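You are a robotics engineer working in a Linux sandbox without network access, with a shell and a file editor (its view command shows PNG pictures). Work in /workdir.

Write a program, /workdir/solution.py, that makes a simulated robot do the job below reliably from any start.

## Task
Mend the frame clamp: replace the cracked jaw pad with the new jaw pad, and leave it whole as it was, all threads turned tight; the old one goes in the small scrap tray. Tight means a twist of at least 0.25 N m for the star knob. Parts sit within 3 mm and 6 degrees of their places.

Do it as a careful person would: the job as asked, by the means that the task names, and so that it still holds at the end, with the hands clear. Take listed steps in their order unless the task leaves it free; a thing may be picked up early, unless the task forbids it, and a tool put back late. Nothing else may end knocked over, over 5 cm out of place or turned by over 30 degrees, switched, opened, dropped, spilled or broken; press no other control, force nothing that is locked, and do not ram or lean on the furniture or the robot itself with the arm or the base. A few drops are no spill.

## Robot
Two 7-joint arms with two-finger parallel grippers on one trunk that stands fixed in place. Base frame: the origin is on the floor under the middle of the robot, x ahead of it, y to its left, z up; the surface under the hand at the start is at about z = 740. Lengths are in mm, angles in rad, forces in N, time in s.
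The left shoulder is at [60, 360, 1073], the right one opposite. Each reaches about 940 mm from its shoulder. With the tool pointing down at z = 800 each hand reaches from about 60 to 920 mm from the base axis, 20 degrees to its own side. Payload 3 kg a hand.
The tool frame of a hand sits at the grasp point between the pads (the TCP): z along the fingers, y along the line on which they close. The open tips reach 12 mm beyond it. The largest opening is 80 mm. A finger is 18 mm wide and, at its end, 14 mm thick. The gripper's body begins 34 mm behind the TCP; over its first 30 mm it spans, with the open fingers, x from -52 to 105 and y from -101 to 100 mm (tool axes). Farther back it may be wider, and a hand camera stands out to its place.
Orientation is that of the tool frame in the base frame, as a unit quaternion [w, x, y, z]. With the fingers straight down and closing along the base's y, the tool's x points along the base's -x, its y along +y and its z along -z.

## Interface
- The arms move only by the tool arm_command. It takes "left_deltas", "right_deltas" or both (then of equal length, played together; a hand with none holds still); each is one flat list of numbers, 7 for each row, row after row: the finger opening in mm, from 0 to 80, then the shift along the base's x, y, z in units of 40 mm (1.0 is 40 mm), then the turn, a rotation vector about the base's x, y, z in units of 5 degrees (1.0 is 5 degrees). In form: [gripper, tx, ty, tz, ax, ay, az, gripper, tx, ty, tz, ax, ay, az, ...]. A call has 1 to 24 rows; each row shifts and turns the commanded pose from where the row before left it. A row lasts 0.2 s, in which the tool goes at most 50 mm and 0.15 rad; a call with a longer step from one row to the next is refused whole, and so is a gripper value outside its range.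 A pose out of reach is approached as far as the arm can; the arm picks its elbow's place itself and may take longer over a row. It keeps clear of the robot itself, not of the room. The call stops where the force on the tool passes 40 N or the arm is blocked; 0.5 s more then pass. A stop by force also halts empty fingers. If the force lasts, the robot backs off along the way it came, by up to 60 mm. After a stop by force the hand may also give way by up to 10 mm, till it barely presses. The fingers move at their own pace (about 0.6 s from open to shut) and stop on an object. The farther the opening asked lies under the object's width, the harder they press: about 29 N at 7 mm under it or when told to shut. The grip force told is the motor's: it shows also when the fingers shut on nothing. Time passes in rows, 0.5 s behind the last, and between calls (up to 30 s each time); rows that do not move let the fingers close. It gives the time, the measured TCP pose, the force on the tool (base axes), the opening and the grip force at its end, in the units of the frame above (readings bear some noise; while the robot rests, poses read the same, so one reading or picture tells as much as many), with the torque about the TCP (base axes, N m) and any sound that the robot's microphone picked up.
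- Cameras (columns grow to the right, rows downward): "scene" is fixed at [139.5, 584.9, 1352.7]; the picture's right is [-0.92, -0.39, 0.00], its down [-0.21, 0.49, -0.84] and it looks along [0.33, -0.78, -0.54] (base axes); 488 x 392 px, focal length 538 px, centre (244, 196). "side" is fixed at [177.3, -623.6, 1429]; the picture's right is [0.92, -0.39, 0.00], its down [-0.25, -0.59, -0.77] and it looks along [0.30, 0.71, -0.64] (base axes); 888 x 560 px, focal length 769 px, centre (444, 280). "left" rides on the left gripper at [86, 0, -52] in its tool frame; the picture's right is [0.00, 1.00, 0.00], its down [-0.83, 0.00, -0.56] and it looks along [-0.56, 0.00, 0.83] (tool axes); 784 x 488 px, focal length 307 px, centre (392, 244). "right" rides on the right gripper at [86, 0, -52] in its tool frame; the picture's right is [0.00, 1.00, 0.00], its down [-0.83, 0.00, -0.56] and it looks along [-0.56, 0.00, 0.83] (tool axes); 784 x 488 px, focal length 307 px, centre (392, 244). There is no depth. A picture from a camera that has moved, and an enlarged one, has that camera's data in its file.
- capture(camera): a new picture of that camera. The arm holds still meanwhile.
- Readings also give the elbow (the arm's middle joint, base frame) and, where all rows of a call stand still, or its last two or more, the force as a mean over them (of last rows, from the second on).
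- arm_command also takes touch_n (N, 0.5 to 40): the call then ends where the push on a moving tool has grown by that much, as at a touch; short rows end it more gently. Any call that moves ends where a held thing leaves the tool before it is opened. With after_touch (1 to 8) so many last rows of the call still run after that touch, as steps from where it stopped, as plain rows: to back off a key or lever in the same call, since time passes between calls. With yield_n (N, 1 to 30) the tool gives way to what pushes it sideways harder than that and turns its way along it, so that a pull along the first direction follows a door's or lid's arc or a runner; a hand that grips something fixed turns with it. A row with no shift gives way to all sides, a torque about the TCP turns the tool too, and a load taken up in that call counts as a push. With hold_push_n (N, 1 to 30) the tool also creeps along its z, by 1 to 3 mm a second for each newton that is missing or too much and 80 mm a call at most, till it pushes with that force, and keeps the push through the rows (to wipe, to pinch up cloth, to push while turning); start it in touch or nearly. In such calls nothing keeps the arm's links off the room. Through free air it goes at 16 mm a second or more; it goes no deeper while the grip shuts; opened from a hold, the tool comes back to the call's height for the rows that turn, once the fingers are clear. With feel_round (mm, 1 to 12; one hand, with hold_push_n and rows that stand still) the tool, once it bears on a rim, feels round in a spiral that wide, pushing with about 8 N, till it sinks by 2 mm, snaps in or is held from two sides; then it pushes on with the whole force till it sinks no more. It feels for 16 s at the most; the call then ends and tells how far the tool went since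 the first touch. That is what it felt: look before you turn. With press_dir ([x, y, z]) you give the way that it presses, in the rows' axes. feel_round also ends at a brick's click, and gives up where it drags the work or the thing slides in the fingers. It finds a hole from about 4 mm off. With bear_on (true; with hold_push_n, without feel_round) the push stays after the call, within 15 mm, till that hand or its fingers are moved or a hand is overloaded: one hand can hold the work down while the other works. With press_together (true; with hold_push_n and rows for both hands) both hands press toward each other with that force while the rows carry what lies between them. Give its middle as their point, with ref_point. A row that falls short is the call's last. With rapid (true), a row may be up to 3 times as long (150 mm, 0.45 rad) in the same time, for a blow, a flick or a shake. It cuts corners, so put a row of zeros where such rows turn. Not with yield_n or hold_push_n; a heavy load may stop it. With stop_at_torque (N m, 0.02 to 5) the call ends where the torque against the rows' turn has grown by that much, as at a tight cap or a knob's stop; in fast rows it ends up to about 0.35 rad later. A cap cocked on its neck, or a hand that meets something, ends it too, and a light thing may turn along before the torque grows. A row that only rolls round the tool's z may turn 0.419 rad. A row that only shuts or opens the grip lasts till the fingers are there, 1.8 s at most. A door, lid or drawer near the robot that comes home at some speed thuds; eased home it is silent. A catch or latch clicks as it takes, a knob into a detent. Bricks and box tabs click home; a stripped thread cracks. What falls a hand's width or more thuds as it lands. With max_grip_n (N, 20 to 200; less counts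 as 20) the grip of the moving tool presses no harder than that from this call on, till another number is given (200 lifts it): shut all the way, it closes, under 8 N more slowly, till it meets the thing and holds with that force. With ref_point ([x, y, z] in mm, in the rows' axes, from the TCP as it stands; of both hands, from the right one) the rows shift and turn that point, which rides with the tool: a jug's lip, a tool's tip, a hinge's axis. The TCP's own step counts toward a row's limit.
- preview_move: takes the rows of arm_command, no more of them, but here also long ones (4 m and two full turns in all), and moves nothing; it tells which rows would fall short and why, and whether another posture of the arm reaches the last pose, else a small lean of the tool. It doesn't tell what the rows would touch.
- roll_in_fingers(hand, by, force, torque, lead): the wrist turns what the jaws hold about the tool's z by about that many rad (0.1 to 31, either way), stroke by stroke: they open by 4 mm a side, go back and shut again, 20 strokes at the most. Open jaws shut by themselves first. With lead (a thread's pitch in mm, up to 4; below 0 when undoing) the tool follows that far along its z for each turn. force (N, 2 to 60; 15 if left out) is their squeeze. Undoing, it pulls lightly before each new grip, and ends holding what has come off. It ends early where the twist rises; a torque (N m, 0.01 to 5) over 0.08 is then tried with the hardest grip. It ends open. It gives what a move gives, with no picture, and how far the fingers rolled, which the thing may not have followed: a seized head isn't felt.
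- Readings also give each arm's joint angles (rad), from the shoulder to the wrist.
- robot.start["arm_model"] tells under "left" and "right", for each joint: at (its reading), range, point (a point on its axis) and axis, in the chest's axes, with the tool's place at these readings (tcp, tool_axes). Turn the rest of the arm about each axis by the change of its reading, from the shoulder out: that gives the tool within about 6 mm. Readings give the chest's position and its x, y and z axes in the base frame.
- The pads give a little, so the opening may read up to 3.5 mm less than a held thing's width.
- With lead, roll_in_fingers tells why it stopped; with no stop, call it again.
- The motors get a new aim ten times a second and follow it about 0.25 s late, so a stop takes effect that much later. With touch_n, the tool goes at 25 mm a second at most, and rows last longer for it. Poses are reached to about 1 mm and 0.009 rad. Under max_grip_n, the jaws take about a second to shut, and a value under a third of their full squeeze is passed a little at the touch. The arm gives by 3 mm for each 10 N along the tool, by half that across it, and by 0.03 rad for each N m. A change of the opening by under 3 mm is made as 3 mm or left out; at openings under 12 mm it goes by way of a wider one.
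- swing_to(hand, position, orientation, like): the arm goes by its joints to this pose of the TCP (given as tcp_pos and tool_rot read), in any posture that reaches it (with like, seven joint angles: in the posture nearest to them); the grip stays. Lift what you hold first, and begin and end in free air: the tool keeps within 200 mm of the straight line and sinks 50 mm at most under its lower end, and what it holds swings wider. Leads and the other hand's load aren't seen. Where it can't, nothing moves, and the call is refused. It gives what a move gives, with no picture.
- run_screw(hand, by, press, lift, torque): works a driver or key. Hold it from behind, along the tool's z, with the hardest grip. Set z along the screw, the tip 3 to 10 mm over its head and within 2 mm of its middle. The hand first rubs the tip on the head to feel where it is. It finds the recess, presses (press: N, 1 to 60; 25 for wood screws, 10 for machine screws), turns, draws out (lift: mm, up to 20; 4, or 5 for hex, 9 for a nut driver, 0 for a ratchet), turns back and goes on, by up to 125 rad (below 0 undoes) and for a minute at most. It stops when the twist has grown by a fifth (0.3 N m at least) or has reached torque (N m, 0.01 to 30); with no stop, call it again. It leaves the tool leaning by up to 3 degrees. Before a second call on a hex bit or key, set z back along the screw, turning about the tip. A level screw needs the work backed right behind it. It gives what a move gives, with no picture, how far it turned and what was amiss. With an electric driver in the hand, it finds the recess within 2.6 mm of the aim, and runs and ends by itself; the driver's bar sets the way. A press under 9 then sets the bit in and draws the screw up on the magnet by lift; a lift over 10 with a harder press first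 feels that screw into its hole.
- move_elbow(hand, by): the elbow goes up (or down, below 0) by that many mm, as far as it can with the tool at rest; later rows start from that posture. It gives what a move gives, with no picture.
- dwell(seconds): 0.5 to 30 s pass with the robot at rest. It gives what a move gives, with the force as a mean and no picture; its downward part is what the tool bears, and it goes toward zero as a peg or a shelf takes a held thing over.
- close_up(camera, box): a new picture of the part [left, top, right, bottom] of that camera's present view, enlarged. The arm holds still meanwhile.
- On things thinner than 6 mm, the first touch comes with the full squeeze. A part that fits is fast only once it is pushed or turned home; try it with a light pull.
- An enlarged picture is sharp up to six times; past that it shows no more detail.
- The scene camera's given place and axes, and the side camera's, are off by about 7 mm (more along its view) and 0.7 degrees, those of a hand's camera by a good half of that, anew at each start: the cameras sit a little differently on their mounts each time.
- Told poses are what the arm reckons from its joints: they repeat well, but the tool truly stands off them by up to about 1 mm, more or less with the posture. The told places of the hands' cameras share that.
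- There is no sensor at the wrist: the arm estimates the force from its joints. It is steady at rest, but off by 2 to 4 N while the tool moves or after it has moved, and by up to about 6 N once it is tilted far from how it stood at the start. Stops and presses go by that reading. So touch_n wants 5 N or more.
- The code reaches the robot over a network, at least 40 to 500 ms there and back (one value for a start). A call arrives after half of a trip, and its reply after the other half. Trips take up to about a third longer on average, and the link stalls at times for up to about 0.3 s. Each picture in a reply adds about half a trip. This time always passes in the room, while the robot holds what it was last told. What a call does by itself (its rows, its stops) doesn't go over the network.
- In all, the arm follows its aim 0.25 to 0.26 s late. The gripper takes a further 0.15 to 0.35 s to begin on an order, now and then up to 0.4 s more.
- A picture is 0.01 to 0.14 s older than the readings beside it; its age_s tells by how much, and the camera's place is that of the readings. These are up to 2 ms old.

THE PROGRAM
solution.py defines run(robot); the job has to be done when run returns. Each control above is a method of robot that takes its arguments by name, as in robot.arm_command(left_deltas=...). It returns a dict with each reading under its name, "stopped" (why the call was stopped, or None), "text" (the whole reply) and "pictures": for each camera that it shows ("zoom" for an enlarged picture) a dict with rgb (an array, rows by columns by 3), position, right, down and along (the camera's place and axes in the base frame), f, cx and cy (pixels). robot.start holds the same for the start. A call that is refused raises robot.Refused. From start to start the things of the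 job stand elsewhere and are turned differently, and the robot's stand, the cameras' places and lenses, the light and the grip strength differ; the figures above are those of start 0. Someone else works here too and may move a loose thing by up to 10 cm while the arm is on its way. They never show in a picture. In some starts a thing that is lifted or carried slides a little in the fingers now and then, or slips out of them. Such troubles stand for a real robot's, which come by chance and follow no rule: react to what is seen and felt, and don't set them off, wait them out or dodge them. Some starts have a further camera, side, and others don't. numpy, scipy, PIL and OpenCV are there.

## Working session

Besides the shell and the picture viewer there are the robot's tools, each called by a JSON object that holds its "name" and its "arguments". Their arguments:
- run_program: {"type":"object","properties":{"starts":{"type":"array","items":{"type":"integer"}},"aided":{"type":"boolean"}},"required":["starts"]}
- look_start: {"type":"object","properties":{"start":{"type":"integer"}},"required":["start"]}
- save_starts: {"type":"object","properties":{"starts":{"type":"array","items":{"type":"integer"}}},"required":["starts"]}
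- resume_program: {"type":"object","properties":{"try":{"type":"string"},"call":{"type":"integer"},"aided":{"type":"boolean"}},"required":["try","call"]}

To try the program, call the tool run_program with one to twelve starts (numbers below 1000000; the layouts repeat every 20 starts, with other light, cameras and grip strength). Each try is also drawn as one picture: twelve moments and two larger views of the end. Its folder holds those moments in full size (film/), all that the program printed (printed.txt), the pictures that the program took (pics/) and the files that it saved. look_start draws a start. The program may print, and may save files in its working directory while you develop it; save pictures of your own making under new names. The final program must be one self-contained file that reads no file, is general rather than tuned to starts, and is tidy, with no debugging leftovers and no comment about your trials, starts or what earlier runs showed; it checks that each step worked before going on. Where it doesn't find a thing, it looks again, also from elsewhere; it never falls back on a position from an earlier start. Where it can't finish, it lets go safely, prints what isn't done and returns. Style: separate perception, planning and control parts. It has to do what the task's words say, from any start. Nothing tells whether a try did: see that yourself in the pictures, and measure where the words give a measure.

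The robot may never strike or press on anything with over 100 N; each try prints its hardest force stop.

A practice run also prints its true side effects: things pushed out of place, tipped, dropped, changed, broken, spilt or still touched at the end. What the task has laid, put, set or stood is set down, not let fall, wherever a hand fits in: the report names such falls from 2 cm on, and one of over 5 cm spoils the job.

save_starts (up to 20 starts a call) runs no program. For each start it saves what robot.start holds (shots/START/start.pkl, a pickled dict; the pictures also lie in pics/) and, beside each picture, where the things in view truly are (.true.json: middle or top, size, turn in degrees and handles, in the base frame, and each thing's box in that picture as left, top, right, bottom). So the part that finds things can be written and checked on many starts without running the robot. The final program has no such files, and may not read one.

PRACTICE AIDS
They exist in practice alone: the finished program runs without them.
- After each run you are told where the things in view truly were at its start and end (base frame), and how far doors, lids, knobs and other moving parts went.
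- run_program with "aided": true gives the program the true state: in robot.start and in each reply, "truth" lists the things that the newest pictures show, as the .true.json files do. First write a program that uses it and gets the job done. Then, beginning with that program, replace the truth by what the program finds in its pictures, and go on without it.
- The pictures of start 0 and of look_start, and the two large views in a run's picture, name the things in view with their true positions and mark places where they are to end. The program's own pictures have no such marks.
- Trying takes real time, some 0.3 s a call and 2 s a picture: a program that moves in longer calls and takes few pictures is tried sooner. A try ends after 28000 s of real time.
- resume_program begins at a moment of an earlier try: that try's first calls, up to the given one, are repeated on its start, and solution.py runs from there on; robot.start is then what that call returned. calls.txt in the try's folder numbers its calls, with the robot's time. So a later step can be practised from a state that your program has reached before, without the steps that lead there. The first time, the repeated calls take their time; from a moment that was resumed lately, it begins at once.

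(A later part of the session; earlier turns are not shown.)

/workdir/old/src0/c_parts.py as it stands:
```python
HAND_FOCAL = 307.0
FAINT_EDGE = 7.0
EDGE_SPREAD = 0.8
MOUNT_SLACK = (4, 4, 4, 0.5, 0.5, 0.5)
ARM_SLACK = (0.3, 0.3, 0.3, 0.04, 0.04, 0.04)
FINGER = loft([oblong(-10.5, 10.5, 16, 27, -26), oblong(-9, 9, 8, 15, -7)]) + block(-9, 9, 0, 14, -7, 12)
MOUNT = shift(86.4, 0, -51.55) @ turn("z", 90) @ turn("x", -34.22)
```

```bash
cd /workdir && ls && wc -l src/*.py && cat src/a_geom.py src/c_parts.py
```

```text
P1.pkl
P2.pkl
ba.py
build.sh
dbg0.py
dev.py
devhook.py
ed.py
lib0.py
lst.py
mm.py
mont.py
old
pics
runs
shapes_p.py
shots
solution.py
src
start0
summ.py
t1.py
t2.py
t3.py
t4.py
t5.py
v
x_collect.py
  128 src/a_geom.py
  104 src/b_models.py
  136 src/c_parts.py
  306 src/d_percep.py
  377 src/e_scene.py
  312 src/f_plan.py
  104 src/g_control.py
  617 src/h_job.py
 2084 total
"""Mend the frame clamp: swap the cracked jaw pad for the new one.

Parts of this file: geometry, models, perception, planning, control, the job.
Lengths are in mm and angles in degrees; a pose is a 4 x 4 matrix.
"""
import contextlib
import itertools
from collections import namedtuple
from functools import cached_property, partial

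import cv2
import numpy as np
from scipy.spatial import ConvexHull
from scipy.spatial.distance import cdist
from scipy.spatial.transform import Rotation


# ============================================================== geometry

UP = np.array([0.0, 0.0, 1.0])


def shift(x=0.0, y=0.0, z=0.0):
    pose = np.eye(4)
    pose[:3, 3] = x, y, z
    return pose


def turn(axis, degrees):
    pose = np.eye(4)
    pose[:3, :3] = Rotation.from_euler(axis, degrees, degrees=True).as_matrix()
    return pose


def rotation(vector):
    """The turn given by a rotation vector (rad)."""
    pose = np.eye(4)
    pose[:3, :3] = Rotation.from_rotvec(vector).as_matrix()
    return pose


def about(point, motion):
    """The same motion, made about a point."""
    return shift(*point) @ motion @ shift(*-np.asarray(point, float))


def inverse(pose):
    return np.linalg.inv(pose)


def apply(pose, points):
    return np.asarray(points, float) @ pose[:3, :3].T + pose[:3, 3]


def rotation_vector(matrix):
    return Rotation.from_matrix(matrix[:3, :3]).as_rotvec()


def unit(vectors):
    return vectors / np.maximum(np.linalg.norm(vectors, axis=-1, keepdims=True), 1e-9)


def dot(a, b):
    return np.sum(a * b, axis=-1)


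def wrap(angle, period=360.0):
    return (angle + period / 2) % period - period / 2


def heading(pose, axis=0):
    return float(np.degrees(np.arctan2(pose[1, axis], pose[0, axis])))


def angle_between(a, b):
    return float(np.degrees(np.arccos(np.clip(dot(unit(a), unit(b)), -1, 1))))


def lean(pose):
    """How far the z axis of a pose is from straight up."""
    return angle_between(pose[:3, 2], UP)


def twist_between(a, b):
    """The angle of the turn that takes one pose to another."""
    return float(np.degrees(np.linalg.norm(rotation_vector(inverse(a) @ b))))


def alignment(direction, wanted):
    """The least turn that takes one direction to another."""
    axis = unit(np.cross(direction, wanted))
    return rotation(axis * np.radians(angle_between(direction, wanted)))


def spins(step, period=360):
    return [turn("z", angle) for angle in np.arange(0, period, step)]


def all_turns(step, period):
    """Orientations about `step` apart, for a thing that repeats after `period` about its z axis."""
    return [yaw @ turn("y", tilt) @ spin for tilt in np.linspace(0, 180, round(180 / step) + 1)
            for yaw in spins(step / max(np.sin(np.radians(tilt)), 1e-3))
            for spin in spins(step, period)]


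def lattice(*axes):
    return np.array(list(itertools.product(*axes)), float)


def at_height(pose, z):
    return shift(z=z - pose[2, 3]) @ pose


def gap_xy(a, b):
    return float(np.linalg.norm(a[:2, 3] - b[:2, 3]))


def steps(reach, step):
    """Evenly spaced values to both sides of zero."""
    return step * np.arange(-int(reach / step), int(reach / step) + 1)


def meeting_point(origins, directions):
    """The point nearest to some lines."""
    across = np.eye(3) - directions[:, :, None] * directions[:, None, :]
    return np.linalg.solve(across.sum(0), np.einsum("nij,nj->i", across, origins))


# The hand, in its tool frame.

DOWN = turn("y", 180)
MOUNT = shift(86.4, 0, -51.55) @ turn("z", 90) @ turn("x", -34.22)
HAND_FOCAL, HAND_PICTURE = 307.0, np.array([784.0, 488.0])
TIP, PALM, FINGER_WIDTH = 12.4, -32.0, 18.0
FINGER = (loft([oblong(-10.5, 10.5, 16, 27, -26), oblong(-9, 9, 8, 15, -7)])
          + block(-9, 9, 0, 14, -7, 12))


def finger_marks(opening):
    """The edges of the finger pads that the hand's camera sees best."""
    flank, back = (1, 0, 0), (0, 0, -1)
    lines = [(flank, (9.04, 9.23, -4.4), (9.04, 9.23, 7.6)),
             (flank, (9.04, 1.5, 9.61), (9.04, 8.2, 9.61)),
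             (flank, (9.04, 2.0, -5.38), (9.04, 7.7, -5.38)),
             (back, (-8.47, 1.5, -5.38), (-8.47, 7.1, -5.38)),
             (back, (-7.5, 8.08, -5.38), (8.0, 8.08, -5.38))]
    return joined([marking([(x, side * (opening / 2 + y), z) for x, y, z in ends], normal)
                   for side in (1, -1) for normal, *ends in lines])


def hand_underside(opening, shut_to):
    """Points on the hand that may meet something, while the fingers go between two openings."""
    across, inner, outer = np.linspace(-9, 9, 7), shut_to / 2 + 2, opening / 2 + 14
    knuckle = [lattice(across * 1.2, [outer + y], [z]) for y, z in ((3, -9), (8, -17), (13, -25))]
    finger = np.concatenate([lattice(across, np.linspace(inner, outer, 9), [TIP]),
                             lattice([-9, 9], np.linspace(inner, outer, 5), [-6, 0, 6]), *knuckle])
    return np.concatenate([
        finger, finger * (1, -1, 1),
        lattice(np.linspace(-32, 32, 11), np.linspace(-102, 102, 31), [PALM, -62]),
        lattice(np.linspace(38, 105, 11), np.linspace(-30, 30, 10), [PALM, -62]),
        lattice(np.linspace(-52, -38, 3), np.linspace(-70, 70, 21), [-41, -62]),
        *(ring(50, z) for z in (-80, -100, -120, -140))])


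# The kit. A shape's origin is under its middle or its bolt hole; x runs from the stud to the pad.

PITCH = 1.25
STUD_TOP = 86.0
THREAD_LENGTH = 7.5
TRAY_FLOOR = 4.0
BOARD_THICKNESS = 9.0
ON_ITS_SIDES = [turn(axis, angle) for axis in "xy" for angle in (90, -90)]
FLIPPED = turn("x", 180)

Pinch = namedtuple("Pinch", "middle axis width rise spare makeshift", defaults=[False])
Pinch.__doc__ = """A way to grip: the fingers close along `axis` on `middle`.

The grasp point lies `rise` behind the middle, and may lie `spare` farther back.
A makeshift grip will do for moving the part, but not for fitting it.
"""
Design = namedtuple("Design", "shape period seat lead_in pinches stances", defaults=[None] * 4)
Design.__doc__ = """What is known of a part.

It looks the same after a turn of `period` about its z axis. `seat` is its pose
on the lower jaw, which guides it over the last `lead_in` mm. `stances` are turns
in which it can be let go on the board so that it ends upright, or nearer to it.
"""


def leaning(angles):
    return [turn(axis, side * angle) for angle in angles for axis in "xy" for side in (1, -1)]


def lower_jaw_shape():
    outer, inner = (24.0, 78.0, -24.7, 24.7), (27.6, 74.4, -20.9, 20.9)
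    return joined([
        block(-48.9, 77.6, -25, 25, 0, 20, 2.5).without_edges(lambda x, y, z: z < 9),
        loft([oblong(*outer, 20), oblong(*outer, 29.55), oblong(*inner, 29.55),
              oblong(*inner, 20), oblong(*outer, 20)], 0.8, caps=False),
        turned([(12.5, 20), (12.5, 52)], count=24),
        turned([(4, 52), (4, STUD_TOP - 3), (3.14, STUD_TOP)], count=16),
        turned([(9.54, 20), (9.54, 52)], -33.9, count=24),
        turned([(4.46, 52), (4.46, 65), (3.14, 68)], -33.9, count=16),
        turned([(12.93, -125), (12.93, -50)], count=24).placed(shift(z=23.85) @ turn("y", 90))])


def tray_design():
    rings = [oblong(-55 + inset, 55 - inset, -44.3 + inset, 44.3 - inset, z, 10 - inset)
             for inset, z in ((2, 0), (0, 28), (2.2, 28), (3.3, TRAY_FLOOR))]
    return Design(loft(rings, 1.7), 180)


def pad_design():
    groove = [(13.65 * u, 27.3 - 3.05 * (1 - u * u)) for u in np.linspace(1, -1, 9)]
    profile = [(-21.95, 0), (21.95, 0), (21.95, 30), (13.65, 30),
               *groove, (-13.65, 30), (-21.95, 30)]
    shape = loft([[(x, z, y) for x, z in profile] for y in (-19.95, 19.95)], 0.8)
    pinches = [Pinch((0, 0, 15), (0, 1, 0), 39.9, 10, 4),
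               Pinch((0, 0, 15), (1, 0, 0), 43.9, 10, 8),
               Pinch((0, 0, 15), (0, 0, 1), 29.0, 10, 8, True)]
    return Design(shape.placed(turn("x", 90)), 180, shift(51, 0, 20), 9.6, pinches,
                  leaning((15, 28, 38)))


def upper_jaw_design():
    arch = [(51 + 14.1 * u, 5.9 * (1 - u * u)) for u in np.linspace(-1, 1, 11)]
    body = block(-50, 77.85, -21.95, 21.95, 0, 18, corner=8.1)
    shape = joined(
        [body.without_edges(lambda x, y, z: (z < 1) & (abs(x - 51) < 14.5))]
        + [marking(ring(radius, z, x, 20), (0, 0, z - 9), True)
           for x, radius in ((0, 4.67), (-34, 5.16)) for z in (0, 18)]
        + [marking([(x, y, z) for x, z in arch], (0, y, 0)) for y in (21.95, -21.95)]
        + [marking([(x, -21.95, 0), (x, 21.95, 0)], -UP) for x in (36.9, 65.1)])
    pinches = [Pinch((x, 0, 9), (0, 1, 0), 43.9, 5, 5, x != 14) for x in (14, 40, -12)]
    pinches.append(Pinch((14, 0, 9), (0, 0, 1), 18, 8, 8, True))
    stances = leaning((12, 25)) + [turn("x", angle) for angle in (45, -45, 60, -60)]
    return Design(shape, 360, shift(z=52), STUD_TOP - 52, pinches, stances)


def washer_design():
    shape = turned([(14.9, 0), (14.9, 6), (5.24, 6), (5.24, 0), (14.9, 0)], caps=False, radius=0.5)
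    pinches = [Pinch((0, 0, 3), spin[:3, 0], 29.8, 10.5, 1.5) for spin in spins(15, 180)]
    pinches.append(Pinch((0, 0, 3), (0, 0, 1), 6, 6, 6, True))
    stances = [turn("y", angle) @ spin for angle in (15, 35, 60, 120, 145, 165) for spin in spins(45)]
    return Design(shape, 15, shift(z=70), STUD_TOP - 70, pinches, stances)


def knob_design():
    angle = np.linspace(0, 2 * np.pi, 60, endpoint=False)
    star = (22.5 + 2.5 * np.cos(5 * angle)) * np.array([np.cos(angle), np.sin(angle)])
    rings = [np.column_stack([scale * star.T, np.full(60, z)])
             for scale, z in ((0.5, 11.9), (0.92, 12), (1, 15), (1, 24.9), (0.88, 28))]
    shape = loft(rings, sharp_from=45) + turned([(10.9, 0), (10.9, 11.9)])
    pinches = [Pinch(apply(spin, (2, 0, 20)), spin[:3, 0], 45.9, -2, 10) for spin in spins(72)]
    pinches += [Pinch(apply(spin, (7, 0, 20)), spin[:3, 1], 48.3, 0, 8, True) for spin in spins(72)]
    pinches += [Pinch((0, 0, 6), spin[:3, 0], 21.8, 8, 2, True) for spin in spins(30, 180)]
    stances = [turn("y", -angle) @ spin for angle in (12, 47) for spin in spins(72)]
    return Design(shape, 72, shift(z=76), STUD_TOP - 76, pinches, stances)


LOWER_JAW, CRADLE, TRAY = lower_jaw_shape(), block(-56, 85, -33, 33, 0, 9), tray_design()
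PAD, UPPER_JAW, WASHER, KNOB = pad_design(), upper_jaw_design(), washer_design(), knob_design()
```

```bash
cd /workdir && cat src/e_scene.py
```

```text
# Each colour as a test on a pixel's tints less those of the board's wood.
COLOURS = {
    "green": lambda light, warm, yellow: warm < -0.42,
    "red": lambda light, warm, yellow: (warm > 0.3) & (yellow < 0.05),
    "brass": lambda light, warm, yellow: (
        (yellow > 0.3) & (warm > -0.18) | (light > 0.15) & (warm < -0.06) & (warm > -0.2)),
    "brown": lambda light, warm, yellow: (
        (light < -0.15) & (yellow > -0.12) & (yellow < 0.22) & (abs(warm - 0.1) < 0.2)
        & ((warm - 0.6 * yellow > 0.035) | (light < -1.2))),
    "black": lambda light, warm, yellow: (
        (light < -0.25) & (yellow < -0.1) & (abs(warm + 0.1) < 0.2)),
    "wood": lambda light, warm, yellow: (abs(warm + yellow) < 0.2) & (abs(warm - yellow) < 0.2),
}

FLAT_SLACK = (2, 2, 0.1, 0.05, 0.05, 3)
LOOSE_SLACK = (2, 2, 0.5, 2, 2, 3)
FREE_SLACK = (4, 4, 4, 10, 10, 10)
BASE_SLACK = (0.5, 0.5, 0.05, 0.02, 0.02, 0.5)
HELD_SLACK = (3, 0.5, 3, 1, 8, 1.5)
GOOD_SUPPORT, SURE_SUPPORT, FULL_SUPPORT, GOOD_LIKENESS = 0.45, 0.68, 0.8, 0.25

CELL = 2.0
GRID_CORNER, GRID_SIZE = np.array([150.0, -700.0]), (450, 700)


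def cells(points):
    """The column and row of points on the grid that covers the bench."""
    index = np.round((np.asarray(points)[..., :2] - GRID_CORNER) / CELL).astype(np.int32)
    return np.clip(index, 0, np.array(GRID_SIZE) - 1)


def on_grid(grid, points):
    index = cells(points)
    return grid[index[..., 1], index[..., 0]]


def grid_points(z):
    x, y = np.meshgrid(*(GRID_CORNER[i] + CELL * np.arange(GRID_SIZE[i]) for i in (0, 1)))
    return np.stack([x, y, np.full(x.shape, z)], 2)


def grown(mask, radius):
    disc = cv2.getStructuringElement(cv2.MORPH_ELLIPSE, (2 * int(abs(radius)) + 1,) * 2)
    return (cv2.dilate if radius > 0 else cv2.erode)(mask.astype(np.uint8), disc).astype(bool)


def colour_mask(view, colour):
    return COLOURS[colour](*np.moveaxis(view.tints - view.camera.wood, 2, 0))


def blob_map(view, mask, shape, place):
    """How much a mask looks like a blob of this shape's size, at each pixel."""
    spread = np.prod(shape.size) ** (1 / 3) * view.scale_at(place) / 3
    inner, outer = (cv2.GaussianBlur(mask.astype(np.float32), (0, 0), k * spread) for k in (1, 3))
    return inner - outer


def blobs(view, mask, shape, z):
    """The blobs of a mask that are about a shape's size, as (strength, place at height z)."""
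    strength = blob_map(view, mask, shape, view.on_level(view.centre, z))
    peaks = (strength > 0.12) & (strength == cv2.dilate(strength, np.ones((15, 15), np.uint8)))
    return [(strength[v, u], view.on_level((u, v), z)) for v, u in np.argwhere(peaks)]


def lying(shape, orientation, place):
    """The pose in which a shape has its middle over a place and its foot at that height."""
    pose = shift(*-apply(orientation, shape.middle)) @ orientation
    return shift(*place) @ shift(z=-apply(pose, shape.points)[:, 2].min()) @ pose


def centred(pose, pinch):
    """Where a part at this pose in the tool frame ends when the fingers shut on it."""
    middle, axis = apply(pose, pinch.middle), pose[:3, :3] @ pinch.axis
    squared = alignment(axis, np.array([0, np.sign(axis[1]), 0]))
    return shift(y=-middle[1]) @ about(middle, squared) @ pose


def sight_error(view, part, seen):
    """How far a fit of a held part is off along the line of sight, judged by its known height."""
    middle = apply(seen, part.shape.middle)
    ray = middle - view.pose(True)[:3, 3]
    up = view.tool[2, :3]
    return ray * np.clip(dot(middle - part.middle, up) / min(dot(ray, up), -20.0), -0.03, 0.03)


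def settled(part, z):
    """A part's pose made level, if it is nearly so, with its origin at height z."""
    up = part.pose[:3, 2] * np.sign(part.pose[2, 2])
    if angle_between(up, UP) > 4.5:
        return part.pose
    return at_height(about(part.middle, alignment(up, UP)) @ part.pose, z)


def fit_held(view, part, pinch, may_have_slid):
    """Fits a part between the fingers. Gives its pose in the tool frame, or None."""
    squeeze = min(1.0, view.opening / pinch.width) if part.design is PAD else 1.0
    scale = np.eye(4)
    scale[:3, :3] += (squeeze - 1) * np.outer(pinch.axis, pinch.axis)
    held = Body(part.shape.placed(about(pinch.middle, scale)), part.pose, True)
    best, chosen = fit([view], {held: HELD_SLACK})[held], held.pose
    if may_have_slid and best < SURE_SUPPORT:
        down = unit(-view.tool[2, :3] * (1, 0, 1))
        shifts = lattice(np.arange(-2, 23), steps(4, 1)) @ [down, np.cross(down, (0, 1, 0))]
        poses = [turn("y", angle) @ part.pose for angle in steps(24, 3)]
        for _, held.pose in sweep([view], held, poses, shifts, 1.2)[:3]:
            found = fit([view], {held: HELD_SLACK})[held] - 0.08
            if found > best:
                best, chosen = found, held.pose
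    return chosen if best > GOOD_SUPPORT else None


Finding = namedtuple("Finding", "evidence support pose")


class Part(Body):
    """A loose thing. Its pose is None while it isn't known where it is."""

    def __init__(self, name, design, colour):
        super().__init__(design.shape)
        self.name, self.design, self.colour = name, design, colour
        flipped = about(design.shape.middle, FLIPPED)
        self.right_ways = [np.eye(4), flipped] if design is WASHER else [np.eye(4)]
        self.last_place = None
        self.fell = False

    def lose(self, last_place):
        self.pose, self.in_hand, self.last_place = None, False, last_place

    def tilt_at(self, pose):
        """How far it is from lying a right way up at a pose."""
        return min(lean(pose @ way) for way in self.right_ways)

    @property
    def tilt(self):
        return self.tilt_at(self.pose)


class Scene:
    """What is believed of the bench, and how pictures put that right."""

    def __init__(self):
        self.base = Body(LOWER_JAW)
        self.old_pad = Part("cracked jaw pad", PAD, "brown")
        self.new_pad = Part("new jaw pad", PAD, "green")
        self.jaw = Part("upper jaw", UPPER_JAW, "black")
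        self.washer = Part("thrust washer", WASHER, "brass")
        self.knob = Part("star knob", KNOB, "green")
        self.tray = Part("scrap tray", TRAY, "red")
        self.parts = [self.old_pad, self.new_pad, self.jaw, self.washer, self.knob]
        self.level = 745.0
        self.bare = np.zeros(GRID_SIZE[::-1], bool)
        self.board = self.bare.copy()

    def bodies(self, without=None):
        return [body for body in (self.base, self.tray, *self.parts)
                if body.pose is not None and body is not without]

    def seat(self, part):
        return self.base.pose @ part.design.seat

    # ---- the clamp and the board

    def assume_whole(self, pose):
        """Takes the clamp to stand there, put together with its old pad."""
        self.base.pose, self.level = pose, pose[2, 3]
        for part in (self.old_pad, self.jaw, self.washer, self.knob):
            part.pose = self.seat(part)

    @staticmethod
    def clamp_outline():
        """The whole clamp as one shape, with the knob taken as round."""
        knob = turned([(22.5, 12), (22.5, 27)], count=20).placed(KNOB.seat)
        return LOWER_JAW + UPPER_JAW.shape.placed(UPPER_JAW.seat) + knob

    def spot_clamp(self, view):
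        """Looks for the clamp under each green blob of a wide view. Tells whether it is there."""
        clamp, best = Body(self.clamp_outline()), 0.3
        shifts = lattice(steps(12, 2), steps(12, 2), [0])
        found = blobs(view, colour_mask(view, "green"), KNOB.shape, self.level + 100)
        for _, place in sorted(found, key=lambda blob: -blob[0])[:5]:
            poses = [shift(*place[:2], self.level) @ spin for spin in spins(5)]
            score, pose = sweep([view], clamp, poses, shifts, 4.5)[0]
            if score > best:
                best, clamp.pose = score, pose
        if clamp.pose is not None:
            self.assume_whole(clamp.pose)
        return clamp.pose is not None

    def measure_clamp(self, views, gauges):
        """Fits the clamp, the board's level and the camera's mount to views from all round."""
        clamp, mark = Body(self.clamp_outline(), self.base.pose), (0, 0, 70)
        shifts = lattice(steps(24, 1.5), steps(24, 1.5), [0])
        poses = [clamp.pose @ turn("z", angle) for angle in steps(4, 2)]
        found = [sweep([view], clamp, poses, shifts, 2)[0][1] for view in views]
        eyes = np.array([view.pose()[:3, 3] for view in views])
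        point = meeting_point(eyes, unit(np.array([apply(pose, mark) for pose in found]) - eyes))
        clamp.pose = shift(*(point - apply(found[0], mark))) @ found[0]
        fit(views, {clamp: (3, 3, 3, 0.01, 0.01, 3)}, reaches=(3, 2, 1.5), gauges=gauges)
        self.assume_whole(clamp.pose)
        poses = [self.knob.pose @ spin for spin in spins(4, 72)]
        self.knob.pose = sweep(views, self.knob, poses, np.zeros((1, 3)), 1)[0][1]
        slacks = {body: (1, 1, 0.4, 0.01, 0.01, 2) for body in (self.base, self.jaw, self.knob)}
        supports = fit(views, slacks, self.bodies(), reaches=(1.5, 1.2, 0.9, 0.6), gauges=gauges)
        levels = [part.pose[2, 3] - part.design.seat[2, 3] for part in (self.jaw, self.knob)]
        self.level = float(np.mean([self.base.pose[2, 3], *levels]))
        self.base.pose = at_height(self.base.pose, self.level)
        self.old_pad.pose, self.washer.pose = self.seat(self.old_pad), self.seat(self.washer)
        return min(supports.values()) > GOOD_SUPPORT

    def refit_clamp(self, view):
        """Follows the small play of the lower jaw in its cradle; what sits on it goes along."""
        before = self.base.pose
        riders = [part for part in self.parts if self.is_fitted(part)]
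        found = fit([view], {self.base: BASE_SLACK}, self.bodies(), (1.8, 1.2, 0.8, 0.6))[self.base]
        if found < 0.4:
            self.base.pose = before
        for part in riders:
            part.pose = self.base.pose @ inverse(before) @ part.pose
        return found

    def clamp_corners(self):
        return apply(self.base.pose, lattice([-49, 78], [-25, 25], [10, 60]))

    def learn_wood(self, view):
        """Takes the board's tints from beside the clamp in a wide view."""
        beside = lattice(steps(120, 5), [-90, -75, -60, 60, 75, 90], [0])
        pixels = view.project(apply(self.base.pose, beside))
        u, v = pixels[view.shows(pixels)].round().astype(int).T
        clear = ~view.silhouette(self.bodies() + view.fingers)[v, u]
        if clear.sum() > 50:
            view.camera.wood = np.median(view.tints[v[clear], u[clear]], axis=0)

    def map_board(self, view):
        """Notes the board's outline from a wide view, and where it shows plain wood."""
        pixels = view.project(grid_points(self.level)).astype(np.float32)
        wood, plain = (cv2.remap(mask.astype(np.uint8), pixels, None, cv2.INTER_NEAREST) > 0
                       for mask in (colour_mask(view, "wood"), view.slopes[3] < 0.85))
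        _, labels = cv2.connectedComponents(grown(wood, -3).astype(np.uint8))
        near = on_grid(labels, apply(self.base.pose, ring(110, 0)))
        if near.any():
            wood = grown(labels == np.bincount(near[near > 0]).argmax(), 3)
            box = cv2.boxPoints(cv2.minAreaRect(cv2.findNonZero(wood.astype(np.uint8))))
            board = cv2.fillConvexPoly(np.zeros(wood.shape, np.uint8), box.round().astype(int), 1)
            self.bare, self.board = wood & plain, board > 0
        return bool(near.any())

    # ---- loose parts

    def unexplained(self, view, part):
        """Where a view shows the part's colour with nothing known to account for it."""
        alike = [other for other in self.parts
                 if other is not part and other.pose is not None and other.colour == part.colour]
        return colour_mask(view, part.colour) & ~grown(view.silhouette(alike + view.fingers), 2)

    def likely_places(self, view, part):
        """The places on and around the board where a wide view may show a part, likeliest first."""
        def promise(blob):
            strength, place = blob
            way = 0.0 if part.last_place is None else np.linalg.norm((place - part.last_place)[:2])
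            return strength - way / 1000 - 0.2 * (not on_grid(self.board, place))

        near_board = grown(self.board, 90 / CELL)
        z = self.level + part.shape.size.min() / 2
        found = blobs(view, self.unexplained(view, part), part.shape, z)
        return [place for _, place in sorted(found, key=promise, reverse=True)
                if on_grid(near_board, place)]

    def likeness(self, view, part):
        """How much of what the view should show of a part has its colour."""
        eye = view.pose()[:3, 3]
        nearer = [body for body in self.bodies(part) if body.in_hand or body in self.parts
                  and np.linalg.norm(body.middle - eye) < np.linalg.norm(part.middle - eye)]
        shown = view.silhouette([part]) & ~view.silhouette(nearer + view.fingers)
        return float(colour_mask(view, part.colour)[shown].sum() / max(shown.sum(), 30))

    def best_fit(self, views, part, poses, slack, reaches=(2.5, 1.5, 0.9, 0.6)):
        """Fits a part from each pose, and gives the best finding.

        Its evidence is zero unless the pictures bear the part out.
        """
        others, results = self.bodies(part), []
        for part.pose in poses:
            found = fit(views, {part: slack}, others, reaches)[part]
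            shown = sum(visible_edges(view, part, others)[2].sum() for view in views)
            borne_out = found > FULL_SUPPORT or found > GOOD_SUPPORT and np.mean(
                [self.likeness(view, part) for view in views]) > GOOD_LIKENESS
            results.append(Finding(borne_out * (found - 0.35) * shown, found, part.pose))
        return max(results, key=lambda finding: finding[:2])

    def recognise(self, view, part, place):
        """Tries the part standing upright on the board near a place. Tells whether it fits."""
        width = part.shape.size.max() / 5 + 4
        shifts = lattice(steps(width, 1.5), steps(width, 1.5), [0])
        poses = [lying(part.shape, spin, (*place[:2], self.level))
                 for spin in spins(6, part.design.period)]
        tries = [pose for _, pose in sweep([view], part, poses, shifts, 2, self.bodies())[:3]]
        finding = self.best_fit([view], part, tries, FLAT_SLACK)
        part.pose = finding.pose if finding.evidence and finding.support > SURE_SUPPORT else None
        return part.pose is not None

    def locate(self, views, part, place):
        """The point near a place at which all views show a blob of the part's colour."""
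        spots = lattice(place[0] + steps(40, 4), place[1] + steps(40, 4),
                        self.level + np.arange(-6, 115, 4))
        scores = 0.0
        for view in views:
            strength = blob_map(view, self.unexplained(view, part), part.shape, place)
            u, v = np.clip(view.project(spots).round().astype(int), 0, view.size - 1).T
            scores = scores + np.sqrt(np.maximum(strength[v, u], 0))
        return spots[np.argmax(scores)]

    def examine(self, views, part, place):
        """Finds how a part lies near a place, whichever way up and on whatever it lies."""
        middle, reaches = part.shape.middle, (5, 3.5, 2.5, 1.5, 0.9, 0.6)
        centre = self.locate(views, part, place)
        masks = [grown(self.unexplained(view, part), 2 * view.scale_at(centre)) for view in views]
        poses = [shift(*centre) @ way @ shift(*-middle)
                 for way in all_turns(18, part.design.period)]
        shifts = lattice(*[steps(9, 3)] * 3)
        rough = sweep(views, part, poses, shifts, 4, self.bodies(), masks)
        first = self.best_fit(views, part, [pose for _, pose in rough[:24]], FREE_SLACK, reaches)
        mirrored = [first.pose @ about(middle, way) for way in (
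            np.eye(4), turn("z", 90), turn("z", 180), FLIPPED, FLIPPED @ turn("z", 90),
            FLIPPED @ turn("z", 180))]
        finding = self.best_fit(views, part, mirrored, FREE_SLACK, reaches[1:])
        part.pose = finding.pose if finding.evidence else None
        return part.pose is not None

    def confirm(self, view, part, slack=FLAT_SLACK):
        """Fits a part that should be about where it is believed to be. Tells whether it is."""
        believed, place = part.pose, part.middle
        finding = self.best_fit([view], part, [believed], slack)
        if finding.support < SURE_SUPPORT:
            poses = [about(place, turn("z", angle)) @ believed for angle in steps(10, 5)]
            shifts = lattice(steps(9, 1), steps(9, 1), [0])
            moved = sweep([view], part, poses, shifts, 1.5, self.bodies())[0][1]
            again = self.best_fit([view], part, [believed, moved], LOOSE_SLACK)
            if again.support > finding.support + 0.08:
                finding = again
        part.pose = finding.pose
        if not finding.evidence:
            part.lose(place)
        return part.pose is not None

    # ---- what is where

    @staticmethod
    def lies_free(part):
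        return part.pose is not None and not part.in_hand

    def knob_rise(self):
        return self.knob.pose[2, 3] - self.seat(self.knob)[2, 3]

    def is_fitted(self, part):
        """Whether a part is in its seat, or the knob on its stud."""
        if not self.lies_free(part):
            return False
        off = inverse(self.seat(part)) @ part.pose
        x, y, z = apply(off, part.shape.middle) - part.shape.middle
        if part is self.knob:
            return np.hypot(x, y) < 4 and -5 < z < THREAD_LENGTH + 2 and part.tilt < 8
        askew = 0.0 if part is self.washer else abs(wrap(heading(off), part.design.period))
        return np.hypot(x, y) < 2.5 and abs(z) < 2.2 and max(part.tilt, askew) < 4.5

    def on_clamp(self, part):
        if not self.lies_free(part):
            return False
        x, y, z = apply(inverse(self.base.pose), part.points).T
        return bool(np.any((x > -50) & (x < 78) & (abs(y) < 23) & (z > 18)))

    def is_scrapped(self):
        if not (self.lies_free(self.old_pad) and self.lies_free(self.tray)):
            return False
        x, y, z = apply(inverse(self.tray.pose), self.old_pad.points).T
        return bool(np.all((abs(x) < 56) & (abs(y) < 46)) and z.min() < TRAY_FLOOR + 4)
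```

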